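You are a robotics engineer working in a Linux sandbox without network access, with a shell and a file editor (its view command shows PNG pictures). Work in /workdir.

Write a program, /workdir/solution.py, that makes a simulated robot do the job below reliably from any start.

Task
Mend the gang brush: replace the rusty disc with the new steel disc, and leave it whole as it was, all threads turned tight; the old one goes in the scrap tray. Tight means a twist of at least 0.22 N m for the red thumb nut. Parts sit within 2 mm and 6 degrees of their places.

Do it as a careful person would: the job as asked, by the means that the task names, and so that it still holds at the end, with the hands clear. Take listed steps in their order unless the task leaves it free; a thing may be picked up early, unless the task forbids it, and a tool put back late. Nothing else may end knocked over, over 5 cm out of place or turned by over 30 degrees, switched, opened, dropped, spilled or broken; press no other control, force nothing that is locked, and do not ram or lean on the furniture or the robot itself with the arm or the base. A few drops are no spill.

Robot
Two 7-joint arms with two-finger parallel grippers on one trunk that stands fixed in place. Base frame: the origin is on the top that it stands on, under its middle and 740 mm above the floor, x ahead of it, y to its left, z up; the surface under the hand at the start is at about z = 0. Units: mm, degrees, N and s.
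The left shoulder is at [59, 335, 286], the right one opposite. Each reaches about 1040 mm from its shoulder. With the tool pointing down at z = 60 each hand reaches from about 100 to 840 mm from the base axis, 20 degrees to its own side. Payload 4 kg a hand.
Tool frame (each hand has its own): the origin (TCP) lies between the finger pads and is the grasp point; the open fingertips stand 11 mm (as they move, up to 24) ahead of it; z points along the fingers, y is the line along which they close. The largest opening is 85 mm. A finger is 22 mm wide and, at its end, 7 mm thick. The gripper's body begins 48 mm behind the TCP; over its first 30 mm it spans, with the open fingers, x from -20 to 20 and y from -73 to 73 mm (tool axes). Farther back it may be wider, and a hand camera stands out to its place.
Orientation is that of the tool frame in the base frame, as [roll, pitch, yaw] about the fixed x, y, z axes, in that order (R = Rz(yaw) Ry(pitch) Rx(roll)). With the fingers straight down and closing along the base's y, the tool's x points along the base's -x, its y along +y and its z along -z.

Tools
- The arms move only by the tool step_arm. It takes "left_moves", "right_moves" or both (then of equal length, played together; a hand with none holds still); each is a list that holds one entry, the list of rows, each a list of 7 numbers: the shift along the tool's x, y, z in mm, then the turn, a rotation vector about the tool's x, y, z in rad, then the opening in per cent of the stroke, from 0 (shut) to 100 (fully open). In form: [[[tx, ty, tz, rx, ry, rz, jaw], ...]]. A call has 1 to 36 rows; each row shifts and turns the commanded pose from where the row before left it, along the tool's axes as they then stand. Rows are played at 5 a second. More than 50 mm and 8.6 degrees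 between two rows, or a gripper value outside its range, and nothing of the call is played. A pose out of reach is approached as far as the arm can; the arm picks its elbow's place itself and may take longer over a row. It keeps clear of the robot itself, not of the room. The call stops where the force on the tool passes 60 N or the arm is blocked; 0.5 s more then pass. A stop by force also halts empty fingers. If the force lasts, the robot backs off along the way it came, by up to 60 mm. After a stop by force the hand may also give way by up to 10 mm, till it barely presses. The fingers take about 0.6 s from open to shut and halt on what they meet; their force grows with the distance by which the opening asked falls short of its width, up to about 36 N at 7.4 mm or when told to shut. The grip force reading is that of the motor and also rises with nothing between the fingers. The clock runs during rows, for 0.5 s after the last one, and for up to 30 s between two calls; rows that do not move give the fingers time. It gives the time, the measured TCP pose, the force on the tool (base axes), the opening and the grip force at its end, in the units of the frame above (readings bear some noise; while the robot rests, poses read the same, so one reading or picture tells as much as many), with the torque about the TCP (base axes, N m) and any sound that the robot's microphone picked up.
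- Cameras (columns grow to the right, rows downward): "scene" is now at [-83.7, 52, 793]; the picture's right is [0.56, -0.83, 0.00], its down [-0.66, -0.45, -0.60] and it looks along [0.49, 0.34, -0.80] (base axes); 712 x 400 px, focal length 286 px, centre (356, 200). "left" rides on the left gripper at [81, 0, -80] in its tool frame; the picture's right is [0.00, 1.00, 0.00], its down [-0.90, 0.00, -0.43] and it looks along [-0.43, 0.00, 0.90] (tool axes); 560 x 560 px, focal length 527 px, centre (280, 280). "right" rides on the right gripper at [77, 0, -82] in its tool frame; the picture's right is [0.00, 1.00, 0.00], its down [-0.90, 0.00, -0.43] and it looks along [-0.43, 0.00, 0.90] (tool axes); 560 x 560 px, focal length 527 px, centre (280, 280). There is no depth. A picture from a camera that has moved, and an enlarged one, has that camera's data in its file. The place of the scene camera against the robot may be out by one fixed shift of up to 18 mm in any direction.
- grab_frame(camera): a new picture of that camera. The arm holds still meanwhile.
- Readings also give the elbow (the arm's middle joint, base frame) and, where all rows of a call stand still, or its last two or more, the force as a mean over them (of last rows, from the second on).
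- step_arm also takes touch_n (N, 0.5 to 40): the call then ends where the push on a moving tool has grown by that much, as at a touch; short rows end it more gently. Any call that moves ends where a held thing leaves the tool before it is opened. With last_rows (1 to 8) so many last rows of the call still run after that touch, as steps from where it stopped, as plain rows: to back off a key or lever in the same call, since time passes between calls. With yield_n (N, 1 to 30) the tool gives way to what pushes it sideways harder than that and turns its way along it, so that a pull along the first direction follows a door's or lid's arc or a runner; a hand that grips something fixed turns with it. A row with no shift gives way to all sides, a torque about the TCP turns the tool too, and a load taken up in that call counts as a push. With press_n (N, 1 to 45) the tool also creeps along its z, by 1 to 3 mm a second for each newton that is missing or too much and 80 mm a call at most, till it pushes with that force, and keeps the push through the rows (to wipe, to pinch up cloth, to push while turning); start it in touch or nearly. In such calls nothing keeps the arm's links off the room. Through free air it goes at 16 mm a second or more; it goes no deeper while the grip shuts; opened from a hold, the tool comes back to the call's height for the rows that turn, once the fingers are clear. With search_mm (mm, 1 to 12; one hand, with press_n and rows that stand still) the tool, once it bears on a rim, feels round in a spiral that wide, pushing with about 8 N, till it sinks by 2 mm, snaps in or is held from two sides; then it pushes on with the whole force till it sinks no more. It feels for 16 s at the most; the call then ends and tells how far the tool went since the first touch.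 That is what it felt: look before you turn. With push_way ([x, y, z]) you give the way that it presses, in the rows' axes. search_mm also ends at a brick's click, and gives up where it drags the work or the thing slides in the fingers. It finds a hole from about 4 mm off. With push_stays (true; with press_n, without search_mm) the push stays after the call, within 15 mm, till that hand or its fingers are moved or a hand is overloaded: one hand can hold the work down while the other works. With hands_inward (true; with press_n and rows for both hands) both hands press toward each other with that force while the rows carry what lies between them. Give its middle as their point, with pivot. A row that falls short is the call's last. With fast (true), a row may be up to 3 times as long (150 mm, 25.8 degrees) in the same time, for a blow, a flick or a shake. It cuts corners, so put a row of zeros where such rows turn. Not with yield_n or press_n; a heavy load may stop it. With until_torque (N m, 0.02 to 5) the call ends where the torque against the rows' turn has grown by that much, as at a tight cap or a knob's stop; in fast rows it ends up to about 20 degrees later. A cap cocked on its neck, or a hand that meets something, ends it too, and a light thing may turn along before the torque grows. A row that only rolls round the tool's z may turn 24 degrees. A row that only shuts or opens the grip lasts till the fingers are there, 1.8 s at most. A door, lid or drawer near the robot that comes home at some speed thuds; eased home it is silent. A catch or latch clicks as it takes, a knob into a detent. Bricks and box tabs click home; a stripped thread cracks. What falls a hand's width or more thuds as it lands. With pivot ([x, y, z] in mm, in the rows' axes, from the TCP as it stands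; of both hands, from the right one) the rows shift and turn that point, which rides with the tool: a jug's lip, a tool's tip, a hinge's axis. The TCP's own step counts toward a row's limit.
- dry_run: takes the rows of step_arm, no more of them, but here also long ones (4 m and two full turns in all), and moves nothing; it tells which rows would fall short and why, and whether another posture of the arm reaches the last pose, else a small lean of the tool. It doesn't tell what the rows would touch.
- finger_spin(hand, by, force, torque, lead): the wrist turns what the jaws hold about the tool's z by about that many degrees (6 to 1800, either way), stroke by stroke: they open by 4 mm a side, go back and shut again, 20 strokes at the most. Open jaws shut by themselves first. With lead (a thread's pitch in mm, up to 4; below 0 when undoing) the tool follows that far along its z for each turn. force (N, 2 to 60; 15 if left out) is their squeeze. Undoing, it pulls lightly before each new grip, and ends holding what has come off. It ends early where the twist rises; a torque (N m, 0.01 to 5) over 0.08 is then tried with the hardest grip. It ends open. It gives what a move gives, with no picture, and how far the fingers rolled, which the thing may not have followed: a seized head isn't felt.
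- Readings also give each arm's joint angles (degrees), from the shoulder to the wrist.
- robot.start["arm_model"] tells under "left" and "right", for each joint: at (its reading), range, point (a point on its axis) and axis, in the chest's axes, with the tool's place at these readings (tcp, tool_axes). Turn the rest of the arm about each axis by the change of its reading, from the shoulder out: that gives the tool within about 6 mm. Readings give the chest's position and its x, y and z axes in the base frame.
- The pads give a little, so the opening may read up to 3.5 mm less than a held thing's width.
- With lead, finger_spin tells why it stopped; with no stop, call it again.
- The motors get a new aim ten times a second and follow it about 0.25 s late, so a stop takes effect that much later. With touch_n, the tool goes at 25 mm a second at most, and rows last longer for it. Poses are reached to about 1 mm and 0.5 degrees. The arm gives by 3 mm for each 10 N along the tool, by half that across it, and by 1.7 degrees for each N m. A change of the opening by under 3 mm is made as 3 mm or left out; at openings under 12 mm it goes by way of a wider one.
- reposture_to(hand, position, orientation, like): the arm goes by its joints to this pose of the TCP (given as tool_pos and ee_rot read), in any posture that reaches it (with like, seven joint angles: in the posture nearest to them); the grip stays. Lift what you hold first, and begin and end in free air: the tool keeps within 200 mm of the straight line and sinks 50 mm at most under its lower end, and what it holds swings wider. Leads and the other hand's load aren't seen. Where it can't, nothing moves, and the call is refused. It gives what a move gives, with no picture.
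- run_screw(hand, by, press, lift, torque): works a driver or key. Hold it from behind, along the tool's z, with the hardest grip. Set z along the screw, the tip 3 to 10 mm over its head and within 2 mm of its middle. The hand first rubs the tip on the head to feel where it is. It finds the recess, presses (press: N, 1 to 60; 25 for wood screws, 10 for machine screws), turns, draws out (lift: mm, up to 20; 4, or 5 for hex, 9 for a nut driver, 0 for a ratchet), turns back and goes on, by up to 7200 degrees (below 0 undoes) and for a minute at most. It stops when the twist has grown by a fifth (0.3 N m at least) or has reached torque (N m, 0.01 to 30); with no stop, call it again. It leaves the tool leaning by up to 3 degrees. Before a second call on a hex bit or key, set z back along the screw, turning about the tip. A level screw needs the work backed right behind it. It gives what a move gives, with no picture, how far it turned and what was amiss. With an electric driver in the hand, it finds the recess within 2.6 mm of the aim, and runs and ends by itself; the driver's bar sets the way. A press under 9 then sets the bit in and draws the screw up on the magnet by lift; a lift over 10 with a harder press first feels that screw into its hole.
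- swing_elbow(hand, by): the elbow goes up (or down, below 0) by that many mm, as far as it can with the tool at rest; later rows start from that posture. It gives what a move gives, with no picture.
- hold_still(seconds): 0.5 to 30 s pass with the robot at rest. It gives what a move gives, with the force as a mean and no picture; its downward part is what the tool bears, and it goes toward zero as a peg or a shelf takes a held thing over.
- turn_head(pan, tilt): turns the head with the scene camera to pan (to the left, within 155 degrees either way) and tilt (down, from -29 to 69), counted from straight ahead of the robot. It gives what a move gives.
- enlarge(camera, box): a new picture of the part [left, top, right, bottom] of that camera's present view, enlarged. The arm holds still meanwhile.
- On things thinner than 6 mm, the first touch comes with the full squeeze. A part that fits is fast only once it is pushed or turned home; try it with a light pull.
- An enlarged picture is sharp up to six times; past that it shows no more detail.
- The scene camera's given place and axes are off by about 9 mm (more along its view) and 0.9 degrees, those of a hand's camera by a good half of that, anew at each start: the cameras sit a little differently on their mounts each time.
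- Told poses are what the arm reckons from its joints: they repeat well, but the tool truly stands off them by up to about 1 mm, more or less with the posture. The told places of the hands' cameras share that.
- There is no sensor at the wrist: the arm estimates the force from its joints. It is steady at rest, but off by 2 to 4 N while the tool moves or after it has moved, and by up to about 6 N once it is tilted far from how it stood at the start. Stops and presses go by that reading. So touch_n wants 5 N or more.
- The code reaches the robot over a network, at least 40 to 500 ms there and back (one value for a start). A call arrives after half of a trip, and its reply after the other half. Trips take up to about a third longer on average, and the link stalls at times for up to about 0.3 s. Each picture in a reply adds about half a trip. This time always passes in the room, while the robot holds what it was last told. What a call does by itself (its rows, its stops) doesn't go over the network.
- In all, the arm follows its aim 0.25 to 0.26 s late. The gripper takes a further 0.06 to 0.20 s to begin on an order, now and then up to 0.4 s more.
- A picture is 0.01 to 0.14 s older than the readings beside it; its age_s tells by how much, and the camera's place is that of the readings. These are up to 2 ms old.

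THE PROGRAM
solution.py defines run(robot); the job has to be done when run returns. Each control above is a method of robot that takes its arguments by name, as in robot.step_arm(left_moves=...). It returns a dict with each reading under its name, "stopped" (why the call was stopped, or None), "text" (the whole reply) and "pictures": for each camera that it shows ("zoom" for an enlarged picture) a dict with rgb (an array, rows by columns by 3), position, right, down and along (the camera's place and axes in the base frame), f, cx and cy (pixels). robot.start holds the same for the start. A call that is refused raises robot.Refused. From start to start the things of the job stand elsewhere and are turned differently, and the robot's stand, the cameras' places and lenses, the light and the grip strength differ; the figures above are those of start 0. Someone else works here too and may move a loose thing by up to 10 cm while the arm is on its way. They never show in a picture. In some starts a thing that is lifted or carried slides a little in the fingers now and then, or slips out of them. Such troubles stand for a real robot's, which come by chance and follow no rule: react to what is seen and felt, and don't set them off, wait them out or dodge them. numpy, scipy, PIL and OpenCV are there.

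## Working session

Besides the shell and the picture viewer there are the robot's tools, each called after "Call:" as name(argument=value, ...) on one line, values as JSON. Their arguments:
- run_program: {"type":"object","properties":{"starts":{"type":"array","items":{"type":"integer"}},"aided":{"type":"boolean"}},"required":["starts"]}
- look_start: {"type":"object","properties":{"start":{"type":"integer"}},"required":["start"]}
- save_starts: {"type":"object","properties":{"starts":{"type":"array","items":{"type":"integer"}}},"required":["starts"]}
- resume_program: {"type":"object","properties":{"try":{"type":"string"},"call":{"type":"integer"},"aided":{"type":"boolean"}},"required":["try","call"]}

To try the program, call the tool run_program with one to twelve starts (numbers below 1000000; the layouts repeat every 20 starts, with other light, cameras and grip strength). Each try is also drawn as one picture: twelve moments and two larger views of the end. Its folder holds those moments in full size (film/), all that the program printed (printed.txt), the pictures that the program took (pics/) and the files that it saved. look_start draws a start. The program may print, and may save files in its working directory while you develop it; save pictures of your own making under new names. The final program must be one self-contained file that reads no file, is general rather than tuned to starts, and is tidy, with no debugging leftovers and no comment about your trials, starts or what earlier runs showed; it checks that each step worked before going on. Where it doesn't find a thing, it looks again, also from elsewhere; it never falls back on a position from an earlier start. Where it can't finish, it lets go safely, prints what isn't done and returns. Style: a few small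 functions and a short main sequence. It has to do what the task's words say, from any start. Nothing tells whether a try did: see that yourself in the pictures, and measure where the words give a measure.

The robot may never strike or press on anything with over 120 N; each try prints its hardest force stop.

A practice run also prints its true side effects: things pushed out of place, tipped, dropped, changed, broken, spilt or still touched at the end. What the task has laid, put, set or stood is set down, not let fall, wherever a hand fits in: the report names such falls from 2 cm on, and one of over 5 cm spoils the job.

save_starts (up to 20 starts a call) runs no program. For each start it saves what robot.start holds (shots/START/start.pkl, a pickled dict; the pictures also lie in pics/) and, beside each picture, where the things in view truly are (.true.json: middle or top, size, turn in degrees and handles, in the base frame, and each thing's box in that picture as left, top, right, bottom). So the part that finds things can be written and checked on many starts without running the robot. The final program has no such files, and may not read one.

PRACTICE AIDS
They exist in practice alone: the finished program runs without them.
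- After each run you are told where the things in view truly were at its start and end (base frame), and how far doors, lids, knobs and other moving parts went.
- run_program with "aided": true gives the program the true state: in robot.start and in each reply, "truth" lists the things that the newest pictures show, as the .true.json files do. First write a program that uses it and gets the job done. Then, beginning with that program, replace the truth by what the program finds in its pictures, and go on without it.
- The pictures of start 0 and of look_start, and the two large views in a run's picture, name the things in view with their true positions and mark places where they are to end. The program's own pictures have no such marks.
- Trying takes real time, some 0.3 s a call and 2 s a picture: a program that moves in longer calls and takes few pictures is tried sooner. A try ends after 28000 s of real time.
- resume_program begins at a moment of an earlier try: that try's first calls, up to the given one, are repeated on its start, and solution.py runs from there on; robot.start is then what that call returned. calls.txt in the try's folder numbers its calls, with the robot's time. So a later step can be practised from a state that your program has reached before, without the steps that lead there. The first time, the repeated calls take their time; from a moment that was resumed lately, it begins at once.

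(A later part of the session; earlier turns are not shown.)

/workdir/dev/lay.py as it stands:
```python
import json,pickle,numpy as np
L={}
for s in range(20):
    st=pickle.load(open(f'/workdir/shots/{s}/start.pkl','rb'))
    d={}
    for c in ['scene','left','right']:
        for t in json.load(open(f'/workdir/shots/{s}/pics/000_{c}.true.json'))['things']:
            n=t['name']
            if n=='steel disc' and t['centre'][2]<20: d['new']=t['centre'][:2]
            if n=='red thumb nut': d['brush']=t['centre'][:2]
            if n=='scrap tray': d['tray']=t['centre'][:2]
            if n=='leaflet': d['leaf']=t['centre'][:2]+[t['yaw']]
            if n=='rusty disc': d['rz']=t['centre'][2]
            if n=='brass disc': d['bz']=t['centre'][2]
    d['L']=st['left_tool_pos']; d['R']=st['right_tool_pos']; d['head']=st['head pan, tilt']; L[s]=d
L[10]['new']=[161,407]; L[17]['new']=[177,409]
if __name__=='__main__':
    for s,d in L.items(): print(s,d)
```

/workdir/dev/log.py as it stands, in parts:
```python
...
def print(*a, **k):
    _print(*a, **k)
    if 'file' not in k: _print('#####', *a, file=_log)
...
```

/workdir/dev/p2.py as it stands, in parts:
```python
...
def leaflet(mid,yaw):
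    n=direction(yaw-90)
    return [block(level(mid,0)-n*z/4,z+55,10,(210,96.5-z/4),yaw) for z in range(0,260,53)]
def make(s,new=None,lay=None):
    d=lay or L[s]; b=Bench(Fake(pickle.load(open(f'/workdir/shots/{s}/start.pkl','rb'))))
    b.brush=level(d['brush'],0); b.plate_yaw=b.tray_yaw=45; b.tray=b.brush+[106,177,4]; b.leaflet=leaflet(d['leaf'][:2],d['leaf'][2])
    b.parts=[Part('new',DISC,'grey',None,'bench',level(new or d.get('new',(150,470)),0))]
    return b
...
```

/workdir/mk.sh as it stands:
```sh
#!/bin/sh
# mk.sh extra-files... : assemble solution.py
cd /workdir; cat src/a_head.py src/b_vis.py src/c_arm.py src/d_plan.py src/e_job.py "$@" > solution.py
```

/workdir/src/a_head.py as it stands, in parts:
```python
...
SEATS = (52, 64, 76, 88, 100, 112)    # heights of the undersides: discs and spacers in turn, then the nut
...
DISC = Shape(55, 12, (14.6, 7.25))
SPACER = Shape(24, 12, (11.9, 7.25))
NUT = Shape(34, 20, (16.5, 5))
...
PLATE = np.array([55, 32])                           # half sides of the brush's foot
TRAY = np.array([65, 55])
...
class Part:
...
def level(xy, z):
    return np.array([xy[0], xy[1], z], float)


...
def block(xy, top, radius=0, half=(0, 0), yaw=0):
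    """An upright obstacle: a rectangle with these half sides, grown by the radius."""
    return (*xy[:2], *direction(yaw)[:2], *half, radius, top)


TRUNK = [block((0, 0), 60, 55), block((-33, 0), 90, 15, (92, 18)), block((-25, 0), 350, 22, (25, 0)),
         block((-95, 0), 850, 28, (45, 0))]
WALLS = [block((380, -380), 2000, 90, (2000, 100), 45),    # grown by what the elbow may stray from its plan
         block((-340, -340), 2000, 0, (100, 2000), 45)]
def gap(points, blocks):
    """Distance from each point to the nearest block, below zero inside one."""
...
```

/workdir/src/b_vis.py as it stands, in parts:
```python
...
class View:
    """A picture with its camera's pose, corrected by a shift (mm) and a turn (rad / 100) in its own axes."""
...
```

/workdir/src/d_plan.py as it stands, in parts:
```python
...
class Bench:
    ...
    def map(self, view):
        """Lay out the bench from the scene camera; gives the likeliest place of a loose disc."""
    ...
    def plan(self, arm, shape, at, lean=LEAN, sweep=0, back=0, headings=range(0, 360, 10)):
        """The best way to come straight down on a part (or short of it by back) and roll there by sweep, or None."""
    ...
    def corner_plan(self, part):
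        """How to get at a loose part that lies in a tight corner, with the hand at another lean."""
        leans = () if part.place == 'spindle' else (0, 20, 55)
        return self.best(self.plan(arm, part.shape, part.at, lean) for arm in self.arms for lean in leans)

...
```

Call:
run_program(starts=[160,161,162,163,164,165,166,167,168,169,171,173], aided=true)

```text
start 160: the program ran to its end; ended at 1590 s after 699 calls; force stops 0; side effects: none; picture: runs/036_start160/film.png
truly, at the start (base frame, mm): steel disc middle [185.0, 386.0, 6.0], turned -80.0 degrees; brass disc middle [255.0, 354.0, 82.0], turned -135.0 degrees; steel disc middle [255.0, 354.0, 106.0], turned -135.0 degrees; red thumb nut middle [255.0, 354.0, 122.0], turned -135.0 degrees; rusty disc middle [255.0, 354.0, 58.0], turned -135.0 degrees; scrap top [361.0, 530.0, 4.0], turned -135.0 degrees; leaflet middle [366.0, 200.0, 133.0], turned -126.0 degrees; scrap tray middle [361.0, 530.0, 15.0], turned -135.0 degrees; seal carton middle [544.0, 714.0, 10.0], turned -51.0 degrees; brass impeller middle [629.0, 629.0, 9.0], turned -135.0 degrees
truly, at the end (base frame, mm): steel disc middle [255.0, 354.0, 58.0], turned -80.0 degrees; brass disc middle [255.0, 354.0, 82.0], turned -136.0 degrees; steel disc middle [254.0, 353.0, 106.0], turned -136.0 degrees; red thumb nut middle [255.0, 354.0, 122.0], turned -137.0 degrees; rusty disc middle [361.0, 530.0, 10.0], turned -95.0 degrees; scrap top [361.0, 530.0, 4.0], turned -135.0 degrees
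truly, parts that move: brown mailer right inner wall turns from 90 (shut) to 0 (open) degrees: 0 at the start, 0 to 0 on the way, 0 at the end; brown mailer right outer wall turns from 90 (shut) to 0 (open) degrees: -0 at the start, -0 to -0 on the way, -0 at the end
The brush is mended.

start 161: the program ran to its end; ended at 1380 s after 674 calls; force stops 0; side effects: none; picture: runs/036_start161/film.png
truly, at the start (base frame, mm): steel disc middle [138.0, 165.0, 6.0], turned 139.0 degrees; brass disc middle [184.0, 283.0, 82.0], turned -135.0 degrees; steel disc middle [184.0, 283.0, 106.0], turned -135.0 degrees; red thumb nut middle [184.0, 283.0, 122.0], turned -135.0 degrees; rusty disc middle [184.0, 283.0, 58.0], turned -135.0 degrees; scrap top [290.0, 460.0, 4.0], turned -135.0 degrees; leaflet middle [389.0, 60.0, 133.0], turned -119.0 degrees; brass impeller middle [559.0, 559.0, 9.0], turned -135.0 degrees; seal carton middle [474.0, 643.0, 10.0], turned -51.0 degrees; scrap tray middle [290.0, 460.0, 15.0], turned -135.0 degrees; brown mailer right inner wall middle [578.0, 703.0, 2.0], turned to 0.0 degrees (shut 90.0, open 0.0); brown mailer right wall top middle [603.0, 727.0, 2.0], turned to 0.0 degrees (shut 90.0, open 0.0); brown mailer right outer wall middle [627.0, 752.0, 2.0], turned to -0.0 degrees (shut 90.0, open 0.0)
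truly, at the end (base frame, mm): steel disc middle [184.0, 283.0, 58.0], turned 76.0 degrees; brass disc middle [184.0, 283.0, 82.0], turned -135.0 degrees; steel disc middle [184.0, 283.0, 106.0], turned -136.0 degrees; red thumb nut middle [184.0, 283.0, 122.0], turned -72.0 degrees; rusty disc middle [286.0, 460.0, 10.0], turned -145.0 degrees; scrap top [290.0, 460.0, 4.0], turned -135.0 degrees
truly, parts that move: brown mailer right inner wall turns from 90 (shut) to 0 (open) degrees: 0 at the start, 0 to 0 on the way, 0 at the end; brown mailer right wall top turns from 90 (shut) to 0 (open) degrees: 0 at the start, 0 to 0 on the way, 0 at the end; brown mailer right outer wall turns from 90 (shut) to 0 (open) degrees: -0 at the start, -0 to -0 on the way, -0 at the end
spacer: stopped (right hand): the held thing left the tool; the commanded pose is now the measured one
nut: reposture_to was refused: it found no way there; nothing moved
The brush is mended.

start 162: the program ran to its end; ended at 1377 s after 687 calls; force stops 0; side effects: none; picture: runs/036_start162/film.png
truly, at the start (base frame, mm): steel disc middle [187.0, 400.0, 6.0], turned 102.0 degrees; brass disc middle [325.0, 424.0, 82.0], turned -135.0 degrees; steel disc middle [325.0, 424.0, 106.0], turned -135.0 degrees; red thumb nut middle [325.0, 424.0, 122.0], turned -135.0 degrees; rusty disc middle [325.0, 424.0, 58.0], turned -135.0 degrees; scrap top [431.0, 601.0, 4.0], turned -135.0 degrees; scrap tray middle [431.0, 601.0, 15.0], turned -135.0 degrees; leaflet middle [587.0, 259.0, 133.0], turned -119.0 degrees
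truly, at the end (base frame, mm): steel disc middle [325.0, 424.0, 58.0], turned -47.0 degrees; brass disc middle [325.0, 424.0, 82.0], turned -135.0 degrees; steel disc middle [325.0, 425.0, 106.0], turned 5.0 degrees; red thumb nut middle [325.0, 424.0, 122.0], turned -90.0 degrees; rusty disc middle [428.0, 601.0, 10.0], turned -125.0 degrees; scrap top [431.0, 601.0, 4.0], turned -135.0 degrees
truly, parts that move: brown mailer right inner wall turns from 90 (shut) to 0 (open) degrees: 0 at the start, 0 to 0 on the way, 0 at the end; brown mailer right outer wall turns from 90 (shut) to 0 (open) degrees: -0 at the start, -0 to -0 on the way, -0 at the end
steel disc: stopped (left hand): the held thing left the tool; the commanded pose is now the measured one
nut: the fingers do not hold it
The brush is mended.

start 163: the program ran to its end; ended at 1513 s after 705 calls; force stops 0; side effects: none; picture: runs/036_start163/film.png
truly, at the start (base frame, mm): steel disc middle [291.0, 542.0, 6.0], turned -66.0 degrees; brass disc middle [325.0, 424.0, 82.0], turned -135.0 degrees; steel disc middle [325.0, 424.0, 106.0], turned -135.0 degrees; red thumb nut middle [325.0, 424.0, 122.0], turned -135.0 degrees; rusty disc middle [325.0, 424.0, 58.0], turned -135.0 degrees; scrap top [431.0, 601.0, 4.0], turned -135.0 degrees; scrap tray middle [431.0, 601.0, 15.0], turned -135.0 degrees; leaflet middle [447.0, 195.0, 133.0], turned -127.0 degrees; seal carton middle [615.0, 785.0, 10.0], turned -51.0 degrees; brass impeller middle [700.0, 700.0, 9.0], turned -135.0 degrees
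truly, at the end (base frame, mm): steel disc middle [325.0, 424.0, 58.0], turned 82.0 degrees; brass disc middle [325.0, 424.0, 82.0], turned -135.0 degrees; steel disc middle [325.0, 424.0, 106.0], turned -135.0 degrees; red thumb nut middle [325.0, 424.0, 122.0], turned 14.0 degrees; rusty disc middle [431.0, 601.0, 10.0], turned -105.0 degrees; scrap top [431.0, 601.0, 4.0], turned -135.0 degrees
truly, parts that move: brown mailer right inner wall turns from 90 (shut) to 0 (open) degrees: 0 at the start, 0 to 0 on the way, 0 at the end; brown mailer right outer wall turns from 90 (shut) to 0 (open) degrees: -0 at the start, -0 to -0 on the way, -0 at the end; brown mailer right front ear turns from 90 (shut) to 0 (open) degrees: -0 at the start, -0 to -0 on the way, -0 at the end
new disc: something is in the way of the hand
new disc: it has moved
The brush is mended.

start 164: the program ran to its end; ended at 1654 s after 683 calls; force stops 0; side effects: none; picture: runs/036_start164/film.png
truly, at the start (base frame, mm): steel disc middle [147.0, 184.0, 6.0], turned 48.0 degrees; brass disc middle [184.0, 283.0, 82.0], turned -135.0 degrees; steel disc middle [184.0, 283.0, 106.0], turned -135.0 degrees; red thumb nut middle [184.0, 283.0, 122.0], turned -135.0 degrees; rusty disc middle [184.0, 283.0, 58.0], turned -135.0 degrees; scrap top [290.0, 460.0, 4.0], turned -135.0 degrees; leaflet middle [448.0, 94.0, 133.0], turned -116.0 degrees; scrap tray middle [290.0, 460.0, 15.0], turned -135.0 degrees; brass impeller middle [559.0, 559.0, 9.0], turned -135.0 degrees; seal carton middle [474.0, 643.0, 10.0], turned -51.0 degrees; brown mailer right inner wall middle [578.0, 703.0, 2.0], turned to 0.0 degrees (shut 90.0, open 0.0); brown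 mailer right wall top middle [603.0, 727.0, 2.0], turned to 0.0 degrees (shut 90.0, open 0.0)
truly, at the end (base frame, mm): steel disc middle [184.0, 283.0, 58.0], turned 48.0 degrees; brass disc middle [184.0, 283.0, 82.0], turned -136.0 degrees; steel disc middle [184.0, 283.0, 106.0], turned -136.0 degrees; red thumb nut middle [184.0, 283.0, 122.0], turned -63.0 degrees; rusty disc middle [288.0, 461.0, 10.0], turned -146.0 degrees; scrap top [290.0, 460.0, 4.0], turned -135.0 degrees
truly, parts that move: brown mailer right inner wall turns from 90 (shut) to 0 (open) degrees: 0 at the start, 0 to 0 on the way, 0 at the end; brown mailer right wall top turns from 90 (shut) to 0 (open) degrees: 0 at the start, 0 to 0 on the way, 0 at the end; brown mailer right outer wall turns from 90 (shut) to 0 (open) degrees: -0 at the start, -0 to -0 on the way, -0 at the end
nut: reposture_to was refused: it found no way there; nothing moved
The brush is mended.

start 165: the program ran to its end; ended at 1574 s after 816 calls; force stops 0; side effects: none; picture: runs/036_start165/film.png
truly, at the start (base frame, mm): steel disc middle [14.0, 186.0, 6.0], turned -57.0 degrees; brass disc middle [113.0, 212.0, 82.0], turned -135.0 degrees; steel disc middle [113.0, 212.0, 106.0], turned -135.0 degrees; red thumb nut middle [113.0, 212.0, 122.0], turned -135.0 degrees; rusty disc middle [113.0, 212.0, 58.0], turned -135.0 degrees; scrap top [219.0, 389.0, 4.0], turned -135.0 degrees; leaflet middle [337.0, -5.0, 133.0], turned -136.0 degrees; seal carton middle [403.0, 573.0, 10.0], turned -51.0 degrees; brass impeller middle [488.0, 488.0, 9.0], turned -135.0 degrees; scrap tray middle [219.0, 389.0, 15.0], turned -135.0 degrees; brown mailer right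 inner wall middle [508.0, 632.0, 2.0], turned to 0.0 degrees (shut 90.0, open 0.0)
truly, at the end (base frame, mm): steel disc middle [113.0, 212.0, 58.0], turned -57.0 degrees; brass disc middle [113.0, 212.0, 82.0], turned -135.0 degrees; steel disc middle [113.0, 212.0, 106.0], turned -135.0 degrees; red thumb nut middle [113.0, 212.0, 122.0], turned -30.0 degrees; rusty disc middle [221.0, 388.0, 10.0], turned -135.0 degrees; scrap top [219.0, 389.0, 4.0], turned -135.0 degrees
truly, parts that move: brown mailer right inner wall turns from 90 (shut) to 0 (open) degrees: 0 at the start, 0 to 0 on the way, 0 at the end; brown mailer right wall top turns from 90 (shut) to 0 (open) degrees: 0 at the start, 0 to 0 on the way, 0 at the end; brown mailer right outer wall turns from 90 (shut) to 0 (open) degrees: -0 at the start, -0 to -0 on the way, -0 at the end
nut: reposture_to was refused: it found no way there; nothing moved
nut: reposture_to was refused: it found no way there; nothing moved
The brush is mended.

start 166: the program ran to its end; ended at 1697 s after 711 calls; force stops 0; side effects: none; picture: runs/036_start166/film.png
truly, at the start (base frame, mm): steel disc middle [102.0, 227.0, 6.0], turned -14.0 degrees; brass disc middle [184.0, 283.0, 82.0], turned -135.0 degrees; steel disc middle [184.0, 283.0, 106.0], turned -135.0 degrees; red thumb nut middle [184.0, 283.0, 122.0], turned -135.0 degrees; rusty disc middle [184.0, 283.0, 58.0], turned -135.0 degrees; scrap top [290.0, 460.0, 4.0], turned -135.0 degrees; leaflet middle [385.0, 161.0, 133.0], turned -152.0 degrees; scrap tray middle [290.0, 460.0, 15.0], turned -135.0 degrees; brass impeller middle [559.0, 559.0, 9.0], turned -135.0 degrees; seal carton middle [474.0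, 643.0, 10.0], turned -51.0 degrees; brown mailer right inner wall middle [578.0, 703.0, 2.0], turned to 0.0 degrees (shut 90.0, open 0.0)
truly, at the end (base frame, mm): steel disc middle [184.0, 283.0, 58.0], turned 36.0 degrees; brass disc middle [184.0, 283.0, 82.0], turned -135.0 degrees; steel disc middle [184.0, 283.0, 106.0], turned -136.0 degrees; red thumb nut middle [184.0, 283.0, 122.0], turned -93.0 degrees; rusty disc middle [291.0, 461.0, 10.0], turned 174.0 degrees; scrap top [290.0, 460.0, 4.0], turned -135.0 degrees
truly, parts that move: brown mailer right inner wall turns from 90 (shut) to 0 (open) degrees: 0 at the start, 0 to 0 on the way, 0 at the end; brown mailer right wall top turns from 90 (shut) to 0 (open) degrees: 0 at the start, 0 to 0 on the way, 0 at the end; brown mailer right outer wall turns from 90 (shut) to 0 (open) degrees: -0 at the start, -0 to -0 on the way, -0 at the end
nut: reposture_to was refused: it found no way there; nothing moved
The brush is mended.

start 167: the program ran to its end; ended at 1955 s after 883 calls; force stops 0; side effects: none; picture: runs/036_start167/film.png
truly, at the start (base frame, mm): steel disc middle [2.0, 248.0, 6.0], turned 79.0 degrees; brass disc middle [184.0, 283.0, 82.0], turned -135.0 degrees; steel disc middle [184.0, 283.0, 106.0], turned -135.0 degrees; red thumb nut middle [184.0, 283.0, 122.0], turned -135.0 degrees; rusty disc middle [184.0, 283.0, 58.0], turned -135.0 degrees; scrap top [290.0, 460.0, 4.0], turned -135.0 degrees; leaflet middle [468.0, 114.0, 133.0], turned -144.0 degrees; scrap tray middle [290.0, 460.0, 15.0], turned -135.0 degrees; seal carton middle [474.0, 643.0, 10.0], turned -51.0 degrees; brass impeller middle [559.0, 559.0, 9.0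], turned -135.0 degrees
truly, at the end (base frame, mm): steel disc middle [184.0, 283.0, 58.0], turned 68.0 degrees; brass disc middle [184.0, 283.0, 82.0], turned -145.0 degrees; steel disc middle [184.0, 283.0, 106.0], turned -135.0 degrees; red thumb nut middle [184.0, 283.0, 122.0], turned 49.0 degrees; rusty disc middle [289.0, 460.0, 10.0], turned -146.0 degrees; scrap top [290.0, 460.0, 4.0], turned -135.0 degrees
truly, parts that move: brown mailer right inner wall turns from 90 (shut) to 0 (open) degrees: 0 at the start, 0 to 0 on the way, 0 at the end; brown mailer right wall top turns from 90 (shut) to 0 (open) degrees: 0 at the start, 0 to 0 on the way, 0 at the end; brown mailer right outer wall turns from 90 (shut) to 0 (open) degrees: -0 at the start, -0 to -0 on the way, -0 at the end
nut: the fingers do not hold it
new disc: it is not where it was
steel disc: the fingers do not hold it
nut: the fingers do not hold it
nut: the right hand fell short
The brush is mended.

start 168: the program ran to its end; ended at 1573 s after 665 calls; force stops 0; side effects: none; picture: runs/036_start168/film.png
truly, at the start (base frame, mm): steel disc middle [111.0, 64.0, 6.0], turned -144.0 degrees; brass disc middle [184.0, 283.0, 82.0], turned -135.0 degrees; steel disc middle [184.0, 283.0, 106.0], turned -135.0 degrees; red thumb nut middle [184.0, 283.0, 122.0], turned -135.0 degrees; rusty disc middle [184.0, 283.0, 58.0], turned -135.0 degrees; scrap top [290.0, 460.0, 4.0], turned -135.0 degrees; leaflet middle [462.0, 100.0, 133.0], turned -119.0 degrees; scrap tray middle [290.0, 460.0, 15.0], turned -135.0 degrees; brass impeller middle [559.0, 559.0, 9.0], turned -135.0 degrees; seal carton middle [474.0, 643.0, 10.0], turned -51.0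 degrees
truly, at the end (base frame, mm): steel disc middle [184.0, 283.0, 58.0], turned 156.0 degrees; brass disc middle [184.0, 283.0, 82.0], turned -136.0 degrees; steel disc middle [184.0, 283.0, 106.0], turned -137.0 degrees; red thumb nut middle [184.0, 283.0, 122.0], turned -65.0 degrees; rusty disc middle [290.0, 461.0, 10.0], turned -146.0 degrees; scrap top [290.0, 460.0, 4.0], turned -135.0 degrees
truly, parts that move: brown mailer right inner wall turns from 90 (shut) to 0 (open) degrees: 0 at the start, 0 to 0 on the way, 0 at the end; brown mailer right wall top turns from 90 (shut) to 0 (open) degrees: 0 at the start, 0 to 0 on the way, 0 at the end; brown mailer right outer wall turns from 90 (shut) to 0 (open) degrees: -0 at the start, -0 to -0 on the way, -0 at the end
nut: reposture_to was refused: it found no way there; nothing moved
The brush is mended.

start 169: the program ran to its end; ended at 1402 s after 679 calls; force stops 0; side effects: none; picture: runs/036_start169/film.png
truly, at the start (base frame, mm): steel disc middle [91.0, 175.0, 6.0], turned 62.0 degrees; brass disc middle [184.0, 283.0, 82.0], turned -135.0 degrees; steel disc middle [184.0, 283.0, 106.0], turned -135.0 degrees; red thumb nut middle [184.0, 283.0, 122.0], turned -135.0 degrees; rusty disc middle [184.0, 283.0, 58.0], turned -135.0 degrees; scrap top [290.0, 460.0, 4.0], turned -135.0 degrees; leaflet middle [406.0, 181.0, 133.0], turned -133.0 degrees; scrap tray middle [290.0, 460.0, 15.0], turned -135.0 degrees
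truly, at the end (base frame, mm): steel disc middle [184.0, 283.0, 58.0], turned 42.0 degrees; brass disc middle [184.0, 283.0, 82.0], turned -136.0 degrees; steel disc middle [184.0, 282.0, 106.0], turned -136.0 degrees; red thumb nut middle [184.0, 283.0, 122.0], turned -58.0 degrees; rusty disc middle [290.0, 462.0, 10.0], turned 164.0 degrees; scrap top [290.0, 460.0, 4.0], turned -135.0 degrees
truly, parts that move: brown mailer right inner wall turns from 90 (shut) to 0 (open) degrees: 0 at the start, 0 to 0 on the way, 0 at the end; brown mailer right wall top turns from 90 (shut) to 0 (open) degrees: 0 at the start, 0 to 0 on the way, 0 at the end; brown mailer right outer wall turns from 90 (shut) to 0 (open) degrees: -0 at the start, -0 to -0 on the way, -0 at the end
nut: reposture_to was refused: it found no way there; nothing moved
The brush is mended.

start 171: the program ran to its end; ended at 820 s after 383 calls; force stops 0; side effects: none; picture: runs/036_start171/film.png
truly, at the start (base frame, mm): steel disc middle [117.0, 142.0, 6.0], turned 110.0 degrees; brass disc middle [219.0, 318.0, 82.0], turned -135.0 degrees; steel disc middle [219.0, 318.0, 106.0], turned -135.0 degrees; red thumb nut middle [219.0, 318.0, 122.0], turned -135.0 degrees; rusty disc middle [219.0, 318.0, 58.0], turned -135.0 degrees; scrap top [325.0, 495.0, 4.0], turned -135.0 degrees; leaflet middle [448.0, 150.0, 133.0], turned -134.0 degrees; scrap tray middle [325.0, 495.0, 15.0], turned -135.0 degrees; brass impeller middle [594.0, 594.0, 9.0], turned -135.0 degrees; seal carton middle [509.0, 679.0, 10.0], turned -51.0 degrees
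truly, at the end (base frame, mm): steel disc middle [219.0, 318.0, 58.0], turned 89.0 degrees; black spacer middle [279.0, 150.0, 6.0], turned 71.0 degrees; brass disc middle [-12.0, 149.0, 6.0], turned -84.0 degrees; black spacer middle [28.0, 210.0, 6.0], turned -135.0 degrees; steel disc middle [108.0, 230.0, 6.0], turned -114.0 degrees; red thumb nut middle [190.0, 191.0, 10.0], turned -85.0 degrees; rusty disc middle [325.0, 496.0, 10.0], turned 165.0 degrees; scrap top [325.0, 495.0, 4.0], turned -135.0 degrees
truly, parts that move: brown mailer right inner wall turns from 90 (shut) to 0 (open) degrees: 0 at the start, 0 to 0 on the way, 0 at the end; brown mailer right wall top turns from 90 (shut) to 0 (open) degrees: 0 at the start, 0 to 0 on the way, 0 at the end; brown mailer right outer wall turns from 90 (shut) to 0 (open) degrees: -0 at the start, -0 to -0 on the way, -0 at the end
spacer: it is not where it was
spacer: no arm gets there
spacer: no arm gets there
spacer: no arm gets there
spacer: no arm gets there
spacer: no arm gets there
spacer: no arm gets there
spacer: no arm gets there
spacer: no arm gets there
spacer: no arm gets there
spacer: no arm gets there
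spacer: no arm gets there
spacer: no arm gets there
spacer: no arm gets there
spacer: no arm gets there
spacer: no arm gets there
spacer: no arm gets there
spacer: no arm gets there
spacer: no arm gets there
spacer: no arm gets there
spacer: no arm gets there
spacer: no arm gets there
spacer: no arm gets there
spacer: no arm gets there
Not done: the spacer did not get to the spindle. nut: bench; new disc: spindle; steel disc: bench; spacer: bench; brass disc: bench; spacer: bench; rusty disc: tray;

start 173: the simulator could not run this start; take another
```

```bash
cd /workdir; ls runs | grep 036; n=$(grep -n 'not where it was' runs/036_start171/log.txt | head -1 | cut -d: -f1); sed -n "$((n-10)),$((n+22))p" runs/036_start171/log.txt | cut -c1-230; ls runs/036_start171/pics | tail -8; ls runs | grep -E 'start(13|33|53|73|93|113|133)$'; tail -3 runs/028_start113/log.txt | cut -c1-200;  cat runs/028_start113/printed.txt
```

```text
036_start160
036_start161
036_start162
036_start163
036_start164
036_start165
036_start166
036_start167
036_start168
036_start169
036_start171
      find 55 grey [220. 318.  64.] 4 -> [0.  0.3] 0.90
343 764.7 (811) repo r take>travel [184.8 507.8 270.2] F [ 0.   3.  -1.7] o 67.6 q [ 71  49  -6  69 -77  19  88]
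344 768.9 (814) repo r take>travel [260.8 208.3 179.7] F [-1.5  4.6  0.2] o 67.6 q [  86   35   -3   98 -122  -47   70]
345 770.1 (816) step r take>grip [260.7 208.1 179.6] F [-1.5  4.8  0. ] o 36.4 q [  86   35   -3   98 -122  -47   70]
346 771.0 (816) step r take [260.7 208.1 179.6] F [-1.4  4.9  0.1] o 36.4 q [  86   35   -3   98 -122  -47   70]
347 pic right take
      find 24 grey [269.6 211.3  12. ] 130 -> [0. 0.] 0.90
348 773.4 (820) step r take [261.  208.3  71.6] F [ 0.1  1.2 -2.2] o 36.4 q [  90   46    3  102 -110  -37   52]
349 pic right take ('black sp', 279, 151, 6, 0)
      find 24 grey [269.6 211.3  12. ] 15 -> None -0.00
##### spacer: it is not where it was
350 774.9 (822) step r regroup>rise [261.5 207.5 180.2] F [-0.2  2.6 -1.8] o 36.4 q [  86   35   -3   98 -122  -47   70]
351 776.2 (823) step r find_again>grip [261.4 207.9 180. ] F [-0.2  2.9 -1.7] o 67.6 q [  86   35   -3   98 -122  -47   70]
352 778.3 (825) repo r find_again>look_at>travel [214.7 312.6 180.1] F [ 0.3  3.7 -2.6] o 67.6 q [  84   37   -4   94 -119  -30   93]
353 pic right find_again>look_at
      find 24 grey [219.8 317.1  76. ] 3 -> None -0.00
354 780.4 (827) repo r find_again>search>look_at>travel [206.6 220.8 180.8] F [-0.5  2.6 -2.1] o 67.6 q [  89   28    2  112 -105  -23   75]
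355 782.2 (829) repo r find_again>search>look_at>travel [200.7 129.3 180.2] F [-0.6  2.3 -2.4] o 67.6 q [ 87  20  -1 128 -87 -24  56]
356 pic right find_again>search>look_at ('black sp', 279, 150, 6, 0)
      find 24 grey [270. 210.  12.] 170 -> [  7.2 -60.2] 0.72
357 785.5 (835) repo r find_again>search>look_at>travel [271.9 146.3 179.6] F [-3.3  3.7 -1.3] o 67.6 q [ 81  24   2 120 -98 -24  65]
358 pic right find_again>search>look_at
      find 24 grey [277.2 149.8  12. ] 10 -> [0.4 0.4] 0.88
##### spacer: no arm gets there
359 787.0 (837) step r regroup>rise [271.7 146.3 179.9] F [-3.4  3.7 -1.3] o 67.6 q [ 81  24   2 120 -97 -24  65]
##### spacer: no arm gets there
360 788.1 (839) step r regroup>rise [271.7 146.3 179.9] F [-3.5  3.6 -1.3] o 67.6 q [ 81  24   2 120 -97 -24  65]
##### spacer: no arm gets there
361 789.3 (840) step r regroup>rise [271.7 146.3 179.9] F [-3.3  3.6 -1.3] o 67.6 q [ 81  24   2 120 -97 -24  65]
##### spacer: no arm gets there
362 790.5 (841) step r regroup>rise [271.7 146.3 179.9] F [-3.4  3.6 -1.3] o 67.6 q [ 81  24   2 120 -97 -24  65]
##### spacer: no arm gets there
363 791.6 (843) step r regroup>rise [271.7 146.3 179.9] F [-3.4  3.7 -1.4] o 67.6 q [ 81  24   2 120 -97 -24  65]
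394_right.json
394_right.png
398_right.json
398_right.png
402_right.json
402_right.png
404_right.json
404_right.png
020_start13
024_start13
028_start113
The brush is mended.tail: cannot open 'runs/028_start113/log.txt' for reading: No such file or directory
```

View /workdir/runs/036_start171/film.png

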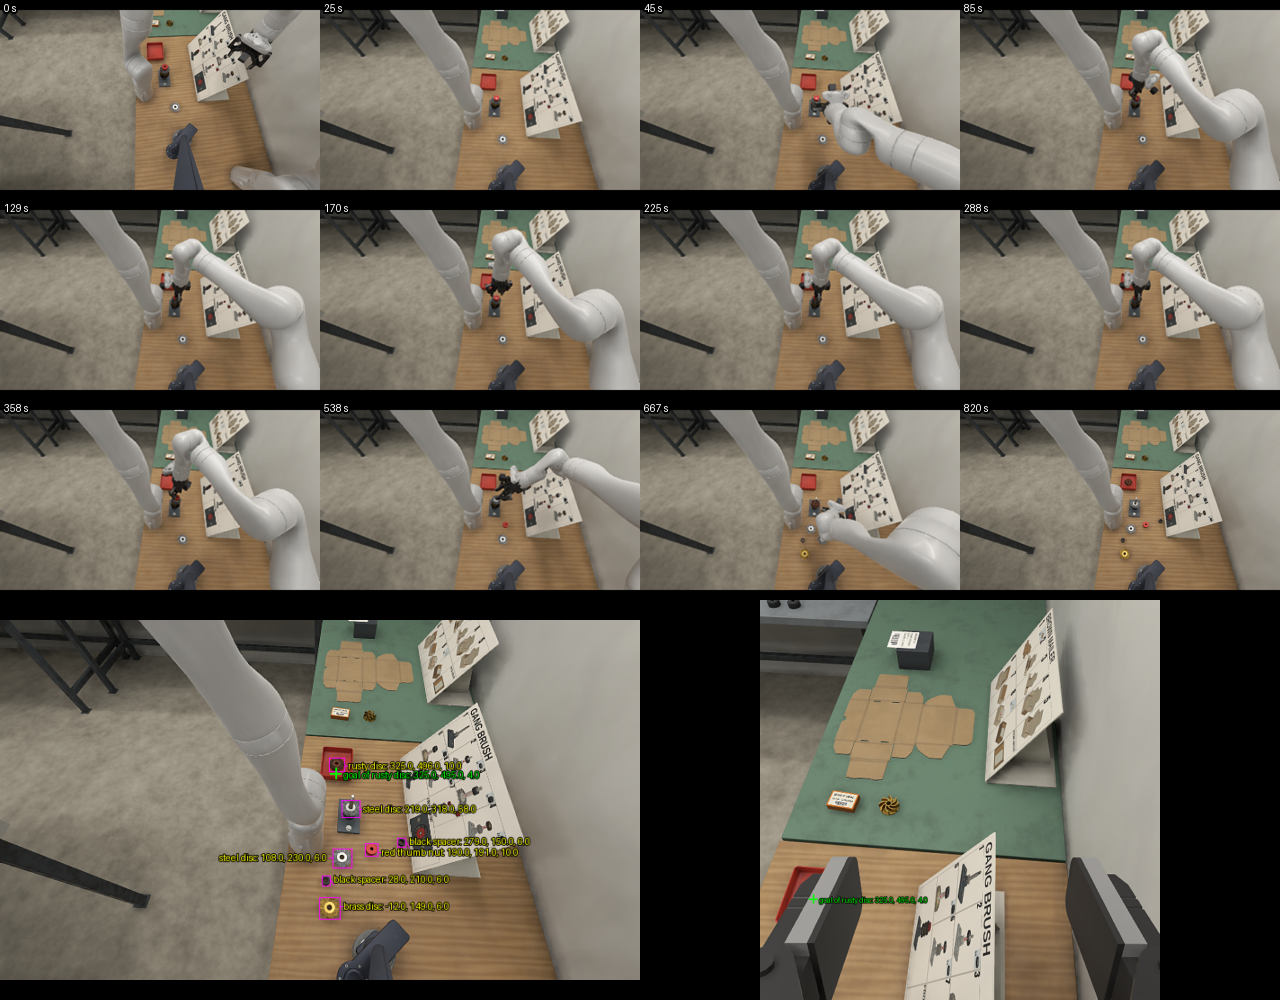

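Call:
look_start(start=173)

```text
start 173: the simulator could not run this start; take another
```

```bash
cd /workdir; cat dev/p2.py; cat dev/p4.py; cat dev/p5.py; grep -n 'pic' runs/036_start171/log.txt | tail -3 | cut -c1-100; ls runs/036_start171/pics | head -5
```

```text
import sys; sys.path.insert(0,'/workdir')
from solution import *
import pickle,time
from lay import L
np.set_printoptions(precision=0,suppress=True,linewidth=200)
class Fake:
    def __init__(s,st): s.start=st
def leaflet(mid,yaw):
    n=direction(yaw-90)
    return [block(level(mid,0)-n*z/4,z+55,10,(210,96.5-z/4),yaw) for z in range(0,260,53)]
def make(s,new=None,lay=None):
    d=lay or L[s]; b=Bench(Fake(pickle.load(open(f'/workdir/shots/{s}/start.pkl','rb'))))
    b.brush=level(d['brush'],0); b.plate_yaw=b.tray_yaw=45; b.tray=b.brush+[106,177,4]; b.leaflet=leaflet(d['leaf'][:2],d['leaf'][2])
    b.parts=[Part('new',DISC,'grey',None,'bench',level(new or d.get('new',(150,470)),0))]
    return b
def show(p): return '        -            |' if p is None else '%s%3d%+4d m%2.0f %3d %4d|'%(p.arm.hand[0],p.heading,p.sweep,p.merit,*p.posture[5:])
if __name__=='__main__':
  for s in range(20):
    b=make(s); t=time.time(); new=b.parts[0]
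    print('%2d'%s,b.brush[:2],'off',show(b.spin_plan(-1)),'on',show(b.spin_plan(1)),'sta',*[show(b.plan_for(a,'spindle')) for a in b.arms],'tray',*[show(b.plan_for(a,'tray',new)) for a in b.arms],'new',*[show(b.plan_for(a,'bench',new)) for a in b.arms],'%.2f'%(time.time()-t))
from p2 import *
for s in (5,15,1,11,0,2,12):
    b=make(s); b0=b.brush.copy()
    for way in (-1,1):
        out=[]
        for d in ((0,0),(3,0),(-3,0),(0,3),(0,-3),(-3,3)):
            b.brush=b0+[*d,0]; out.append(show(b.spin_plan(way)))
        print('%2d'%s,way,*out)
from p2 import *
import sys
from multiprocessing import Pool
def one(a):
    s,shape=a
    b=make(s); b.parts=[]; rows=[]
    P=Part('x',shape,'grey',SEATS[-1] if shape==NUT else 88,'hand'); b.parts=[P]
    for y in np.arange(160,-161,-20):
        r=''
        for x in np.arange(-160,161,20):
            at=b.brush+[x,y,0]
            solid=[block(b.brush,99,12)]+[block(a.point[0],99,40) for a in b.arms]+TRUNK[:2]+b.leaflet[:1]
            if gap(at+[0,0,1],solid)<shape.width/2: r+='#'; continue
            if (at[1]-at[0])/2**.5>255: r+=' '; continue
            if gap(at,[block(b.brush,99,half=PLATE,yaw=45)])<0: at[2]=8
            for c,lean in (('.',40),('5',55),('2',20),('0',0)):
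                if any(b.plan(a,shape,at,lean) for a in b.arms): break
            else: c='X'
            r+=c
        rows.append(r)
    return rows
if __name__=='__main__':
  jobs=[(s,sh) for sh in (NUT,DISC) for s in (5,1,0,12)]
  R=Pool(4).map(one,jobs)
  for k in (0,4):
    for rows in zip(*R[k:k+4]): print('   '.join(' '.join(r) for r in rows))
    print()
391:353 pic right find_again>look_at
395:356 pic right find_again>search>look_at ('black sp', 279, 150, 6, 0)
398:358 pic right find_again>search>look_at
000_left.json
000_left.png
000_right.json
000_right.png
000_scene.json
```

View /workdir/runs/036_start171/pics/404_right.png

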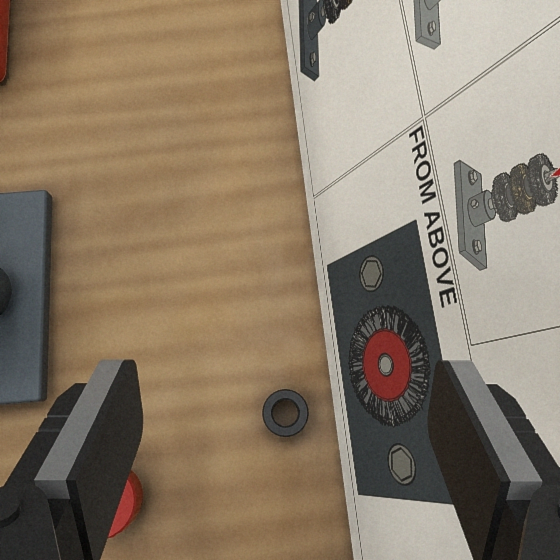

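```bash
cd /workdir; sh mk.sh; ls runs/036_start171/pics | grep scene; ls shots | tr '\n' ' '; cd dev; cat lay.py | head -30; cat > p6.py <<'E'
from p2 import *
import json,glob
from PIL import Image
def load(p):
    j=json.load(open(p[:-4]+'.json')); j=j.get('camera',j) if isinstance(j.get('camera'),dict) else j
    j['rgb']=np.array(Image.open(p).convert('RGB'))
    for k in ('position','right','down','along'): j[k]=np.array(j[k])
    return j
def real(run):
    s=int(run.split('start')[1])%20; b=make(s); true=b.leaflet; brush=b.brush.copy(); b.parts=[]
    v=View(load([f for f in sorted(glob.glob(run+'/pics/*scene.png'))][1])); b.map(v); v.at+=level(brush-b.brush,0); b.map(v)
    b.brush=brush; b.tray=brush+[106,177,4]; b.tray_yaw=45
    return b,true
if __name__=='__main__':
  for run in sorted(glob.glob('../runs/03[456]*')):
    b,true=real(run)
    x,y,c,s,l,w,r,t=true[0]; u=np.array([c,s,0]); n=np.array([-s,c,0]); m=np.array([x,y,0.])
    if (b.brush-m)@n<0: n=-n
    foot=m+n*w+np.outer([-200,0,200],u)+n*50
    print(run[8:],'gap of true foot to the model (0 = exact, less margin)',gap(foot+[0,0,1],b.leaflet[:1]).round(0)-40 if 0 else (gap(foot+[0,0,1],[(*b.leaflet[0][:7],999)])-40).round(0))
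E
python3 p6.py
```

```text
000_scene.json
000_scene.png
013_scene.json
013_scene.png
0 1 10 11 111 12 13 14 15 16 17 18 19 2 3 4 5 6 7 8 9 import json,pickle,numpy as np
L={}
for s in range(20):
    st=pickle.load(open(f'/workdir/shots/{s}/start.pkl','rb'))
    d={}
    for c in ['scene','left','right']:
        for t in json.load(open(f'/workdir/shots/{s}/pics/000_{c}.true.json'))['things']:
            n=t['name']
            if n=='steel disc' and t['centre'][2]<20: d['new']=t['centre'][:2]
            if n=='red thumb nut': d['brush']=t['centre'][:2]
            if n=='scrap tray': d['tray']=t['centre'][:2]
            if n=='leaflet': d['leaf']=t['centre'][:2]+[t['yaw']]
            if n=='rusty disc': d['rz']=t['centre'][2]
            if n=='brass disc': d['bz']=t['centre'][2]
    d['L']=st['left_tool_pos']; d['R']=st['right_tool_pos']; d['head']=st['head pan, tilt']; L[s]=d
L[10]['new']=[161,407]; L[17]['new']=[177,409]
if __name__=='__main__':
    for s,d in L.items(): print(s,d)
034_start120 gap of true foot to the model (0 = exact, less margin) [5. 7. 8.]
034_start123 gap of true foot to the model (0 = exact, less margin) [1. 2. 3.]
034_start125 gap of true foot to the model (0 = exact, less margin) [-10.  -3.   5.]
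034_start126 gap of true foot to the model (0 = exact, less margin) [-8. -1.  5.]
034_start131 gap of true foot to the model (0 = exact, less margin) [-6. -2.  1.]
034_start132 gap of true foot to the model (0 = exact, less margin) [4. 3. 2.]
034_start135 gap of true foot to the model (0 = exact, less margin) [-2.  5. 11.]
034_start137 gap of true foot to the model (0 = exact, less margin) [8. 8. 8.]
035_start141 gap of true foot to the model (0 = exact, less margin) [-2.  2.  7.]
035_start142 gap of true foot to the model (0 = exact, less margin) [-4. -3. -2.]
035_start144 gap of true foot to the model (0 = exact, less margin) [4. 5. 7.]
035_start147 gap of true foot to the model (0 = exact, less margin) [ 2.  0. -2.]
035_start148 gap of true foot to the model (0 = exact, less margin) [-1. -0.  1.]
035_start149 gap of true foot to the model (0 = exact, less margin) [1. 3. 4.]
035_start150 gap of true foot to the model (0 = exact, less margin) [-1. -3. -5.]
035_start154 gap of true foot to the model (0 = exact, less margin) [-2.  1.  4.]
035_start156 gap of true foot to the model (0 = exact, less margin) [1. 2. 3.]
035_start158 gap of true foot to the model (0 = exact, less margin) [4. 5. 5.]
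035_start159 gap of true foot to the model (0 = exact, less margin) [ 6.  1. -2.]
036_start160 gap of true foot to the model (0 = exact, less margin) [-2. -1.  0.]
036_start161 gap of true foot to the model (0 = exact, less margin) [7. 6. 5.]
036_start162 gap of true foot to the model (0 = exact, less margin) [-2.  0.  2.]
036_start163 gap of true foot to the model (0 = exact, less margin) [1. 2. 3.]
036_start164 gap of true foot to the model (0 = exact, less margin) [-3. -0.  3.]
036_start165 gap of true foot to the model (0 = exact, less margin) [-2.  5. 11.]
036_start166 gap of true foot to the model (0 = exact, less margin) [-1.  1.  3.]
036_start167 gap of true foot to the model (0 = exact, less margin) [6. 4. 2.]
036_start168 gap of true foot to the model (0 = exact, less margin) [4. 2. 1.]
036_start169 gap of true foot to the model (0 = exact, less margin) [2. 1. 1.]
036_start171 gap of true foot to the model (0 = exact, less margin) [-0. -1. -2.]
```

```bash
cd /workdir; mkdir -p dev/src_v2; cp src/*.py dev/src_v2/; cd dev; cat > p7.py <<'E'
from p6 import *
from multiprocessing import Pool
import sys
RUNS={11:'036_start171',6:'036_start166',5:'036_start165',0:'036_start160',3:'036_start163',14:'035_start154',12:'034_start132',15:'034_start135'}
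def one(a):
    s,shape=a
    b,true=real('../runs/'+RUNS[s]); rows=[]
    P=Part('x',shape,'grey',SEATS[-1] if shape==NUT else 88,'bench'); b.parts=[P]
    for y in np.arange(60,-321,-20):
        r=''
        for x in np.arange(-260,181,20):
            at=b.brush+[x,y,0]
            solid=[block(b.brush,99,12)]+[block(a.point[0],99,45) for a in b.arms]+TRUNK[:2]+[block(b.tray,99,0,TRAY,45)]
            x0,y0,c,sn,l,w=true[0][:6]
            solid.append(block((x0,y0),99,0,(l,w),np.degrees(np.arctan2(sn,c))))
            if gap(at+[0,0,1],solid)<shape.width/2+2: r+='#'; continue
            if abs(at[1]-at[0])/2**.5>255 or gap(at,WALLS)<-90: r+=' '; continue
            if gap(at,[block(b.brush,99,half=PLATE,yaw=45)])<0: at[2]=8
            P.at=at
            if any(b.plan(a,shape,at) for a in b.arms): r+='.'; continue
            p=b.corner_plan(P); r+='X' if p is None else 'n' if p.lean<0 else str(p.lean//10)
        rows.append(r)
    return rows
if __name__=='__main__':
  S=[int(x) for x in sys.argv[1].split(',')]
  jobs=[(s,sh) for sh in (SPACER,DISC) for s in S]
  R=Pool(2).map(one,jobs)
  for k in (0,len(S)):
    for rows in zip(*R[k:k+len(S)]): print('  |'.join(' '.join(r) for r in rows))
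    print([''.join(r).count('X') for r in R[k:k+len(S)]])
E
time python3 p7.py 11,6,5
```

```text
      X # # # X . . . . . . . . . . . . . . .  |      . # # # # # # X . . 5 . . . . . . . . .  |      . . . . . . X # X X X X . . . . . . . .
    X # # # # # X . . . X . . X . . . . . . .  |    . . # # # # # # X 5 X . . X . . . . . . .  |    . . . . . . . . . X X X 5 X . . . . . . .
  . X # # # # # X . 5 X X # X . . . . . . . .  |  . . . X # # # # # X X X # X . . . . . . . .  |  . . . . . . . . . . X X # X . . . . . . . .
. . X # # # # # X 5 X X # # # X 2 . . . . . .  |. . . . . X # # # X X X # # # X X . . . . . X  |. . . . . . . . . . 5 5 # # # . . . . . . . .
. . X # # # # # X X X X X # X X . . . . . . .  |. . . . . . . . . X X X X # X X 5 . . . X # #  |. . . . . . . . . . . . X # X . . . . . . . .
. . . X # # # X . . . X . . X . . . . . . . 2  |. . . . . . . . . . 2 X . X X X . X 2 # # # #  |. . . . . . . . . . . X X . . . . . . . . . .
. . . . . . . . . . . . . . . . . . . . . 2 #  |. . . . . . . . . . 0 2 X X X X X X # # # # #  |. . . . . . . . . . . 2 . . . . . . . . . . .
. . . . . . . . . . . . . . . . . . . . 2 X #  |. . . . . . . . . 0 0 0 0 0 X X # # # # # # #  |. . . . . . . . . . . . . . . . . . . . . . .
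. . . . . . . . . . . . . . . . . . . 2 X # #  |. . . . . . . . . 0 0 0 X X # # # # # # # # #  |. . . . . . . . . . . . . . . . . . . . . . X
. . . . . . . . . . . . . . . . . . 2 X # # #  |. . . . . . . . . . 0 X # # # # # # # # # # #  |. . . . . . . . . . . . . . . . . . . . . X #
. . . . . . . . . . . . . . . . . 2 X # # # #  |. . . . . . . . . . 5 # # # # # # # # # # # #  |. . . . . . 5 X X . . . . . . . . . . . X # #
. . . . . . . . . . . . . . . . 2 X # # # # #  |. . . . . . . . . . 2 X # # # # # # # # # # #  |. . X X X X # # # # X . . . . . . . . X # # #
. . . . . . . . . . . . . . . 2 X # # # # # #  |. . . . . . . 2 . . X X # # # # # # # # # # #  |# # # # # # # # # # # # . . . . . . X # # # #
. . . . . . . . . . . . . . . X # # # # # # #  |. . . . . . . . 2 0 2 X X # # # # # # # # # #  |# # # # # # # # # # # # . . . . . X # # # # #
. . . . . . . . . . . . . . X # # # # # # # #  |. . . # # # . . 2 0 X X X # # # # # # # # # #  |# # # # # # # # # # # # 2 . . . X # # # # # #
. . X . . . . . . . . . . X # # # # # # # # #  |# # # # # # # # 2 0 X 5 X X # # # # # # # # #  |# # # # # # # # # # # # 2 . 0 X # # # # # # #
X # # # . . . . . . . . 2 X # # # # # # # # #  |# # # # # # # # # . 0 5 . X X # # # # # # # X  |X X X X X # # # # # X 2 X 0 X # # # # # # # #
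# # # # # # # . . . . . . . X # # # # # # # #  |# # # # # # # # # . . 2 . . X # # # # # X X    |. . . . . . X # X . 0 2 0 # # # # # # # # # #
# # # # # # # . . . . . . . X X # # # # # # #  |# # # # # # # # # . . . . . X X # # # X X      |. . . . . . . . . . 5 2 X # # # # # # # # # #
# # # # # # # 2 . . . . . . . X X # # # # # #  |# # # # # # # # . 2 . . . . . X X X X X        |. . . . . . . . . . . . . X # # # # # # # # #
[45, 65, 43]
      # # # # # X . . . . . . . . . . . . . .  |      X # # # # # # # X X . . . . . . . . . .  |      . . . . . X # # # # X X . . . . . . . .
    # # # # # # # . . 5 X # . . . . . . . . .  |    . . # # # # # # # X X # . . . . . . . . .  |    . . . . . . . . X X X # X . . . . . . . .
  . # # # # # # # X X X # # # . . . . . . . .  |  . . . # # # # # # # X # # # . . . . . . . .  |  . . . . . . . . . X X # # # . . . . . . . .
. . # # # # # # # X X # # # # # X . . . . . .  |. . . . # # # # # # X # # # # # X 0 . . . 2 #  |. . . . . . . . . . . # # # # # . . . . . . .
. . # # # # # # # X X X # # # X 2 . . . . . .  |. . . . . X # # # X X X # # # X X . . 2 # # #  |. . . . . . . . . . . . # # # X . . . . . . .
. . . # # # # # . . . . . # X X . . . . . . #  |. . . . . . . . . . X X . # X X 0 X # # # # #  |. . . . . . . . . . . X . # . . . . . . . . .
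. . . . . # . . . . . . . . 2 . . . . . . # #  |. . . . . . . . . . 0 2 X X X X # # # # # # #  |. . . . . . . . . . . X . . . . . . . . . . .
. . . . . . . . . . . . . . . . . . . 0 # # #  |. . . . . . . . . 0 0 0 0 X # # # # # # # # #  |. . . . . . . . . . . . . . . . . . . . . . .
. . . . . . . . . . . . . . . . . . 0 # # # #  |. . . . . . . . . 0 0 X # # # # # # # # # # #  |. . . . . . . . . . . . . . . . . . . . . . #
. . . . . . . . . . . . . . . . . 0 2 # # # #  |. . . . . . . . . 0 0 # # # # # # # # # # # #  |. . . . . . . . 2 . . . . . . . . . . . . # #
. . . . . . . . . . . . . . . . 0 2 # # # # #  |. . . . . . . . . 0 5 # # # # # # # # # # # #  |. . . . . . # # # # . . . . . . . . . . # # #
. . . . . . . . . . . . . . . . 2 # # # # # #  |. . . . . . . . . . 5 # # # # # # # # # # # #  |# # # # # # # # # # # # . . . . . . . # # # #
. . . . . . . . . . . . . . . 2 # # # # # # #  |. . . . . . . 2 0 0 X X # # # # # # # # # # #  |# # # # # # # # # # # # # . . . . . # # # # #
. . . . . . . . . . . . . . 2 # # # # # # # #  |. . . 5 # . . . 2 X X X # # # # # # # # # # #  |# # # # # # # # # # # # # . . . . # # # # # #
. . . . . . . . . . . . . . # # # # # # # # #  |X # # # # # # . 2 0 X X X # # # # # # # # # #  |# # # # # # # # # # # # # 2 0 # # # # # # # #
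. # # # . . . . . . . . . # # # # # # # # # #  |# # # # # # # # # X X X X # # # # # # # # # #  |# # # # # # # # # # # # # X # # # # # # # # #
# # # # # # . . . . . . . # # # # # # # # # #  |# # # # # # # # # X 0 5 X X # # # # # # # # #  |# # # # # # # # # # # # X # # # # # # # # # #
# # # # # # # . . . . . . . # # # # # # # # #  |# # # # # # # # # X . 5 . X # # # # # # # #    |X X X . X # # # # # 0 0 # # # # # # # # # # #
# # # # # # # # . . . . . . X # # # # # # # #  |# # # # # # # # # . 2 . . . X # # # # # X      |. . . . . . . 2 . 2 0 0 # # # # # # # # # # #
# # # # # # # # . . . . . . . X # # # # # # #  |# # # # # # # # # 2 2 . . . . # # # X X        |. . . . . . . . . . . 5 . # # # # # # # # # #
[16, 47, 18]
real	0m59.740s
user	1m45.477s
sys	0m2.150s
```

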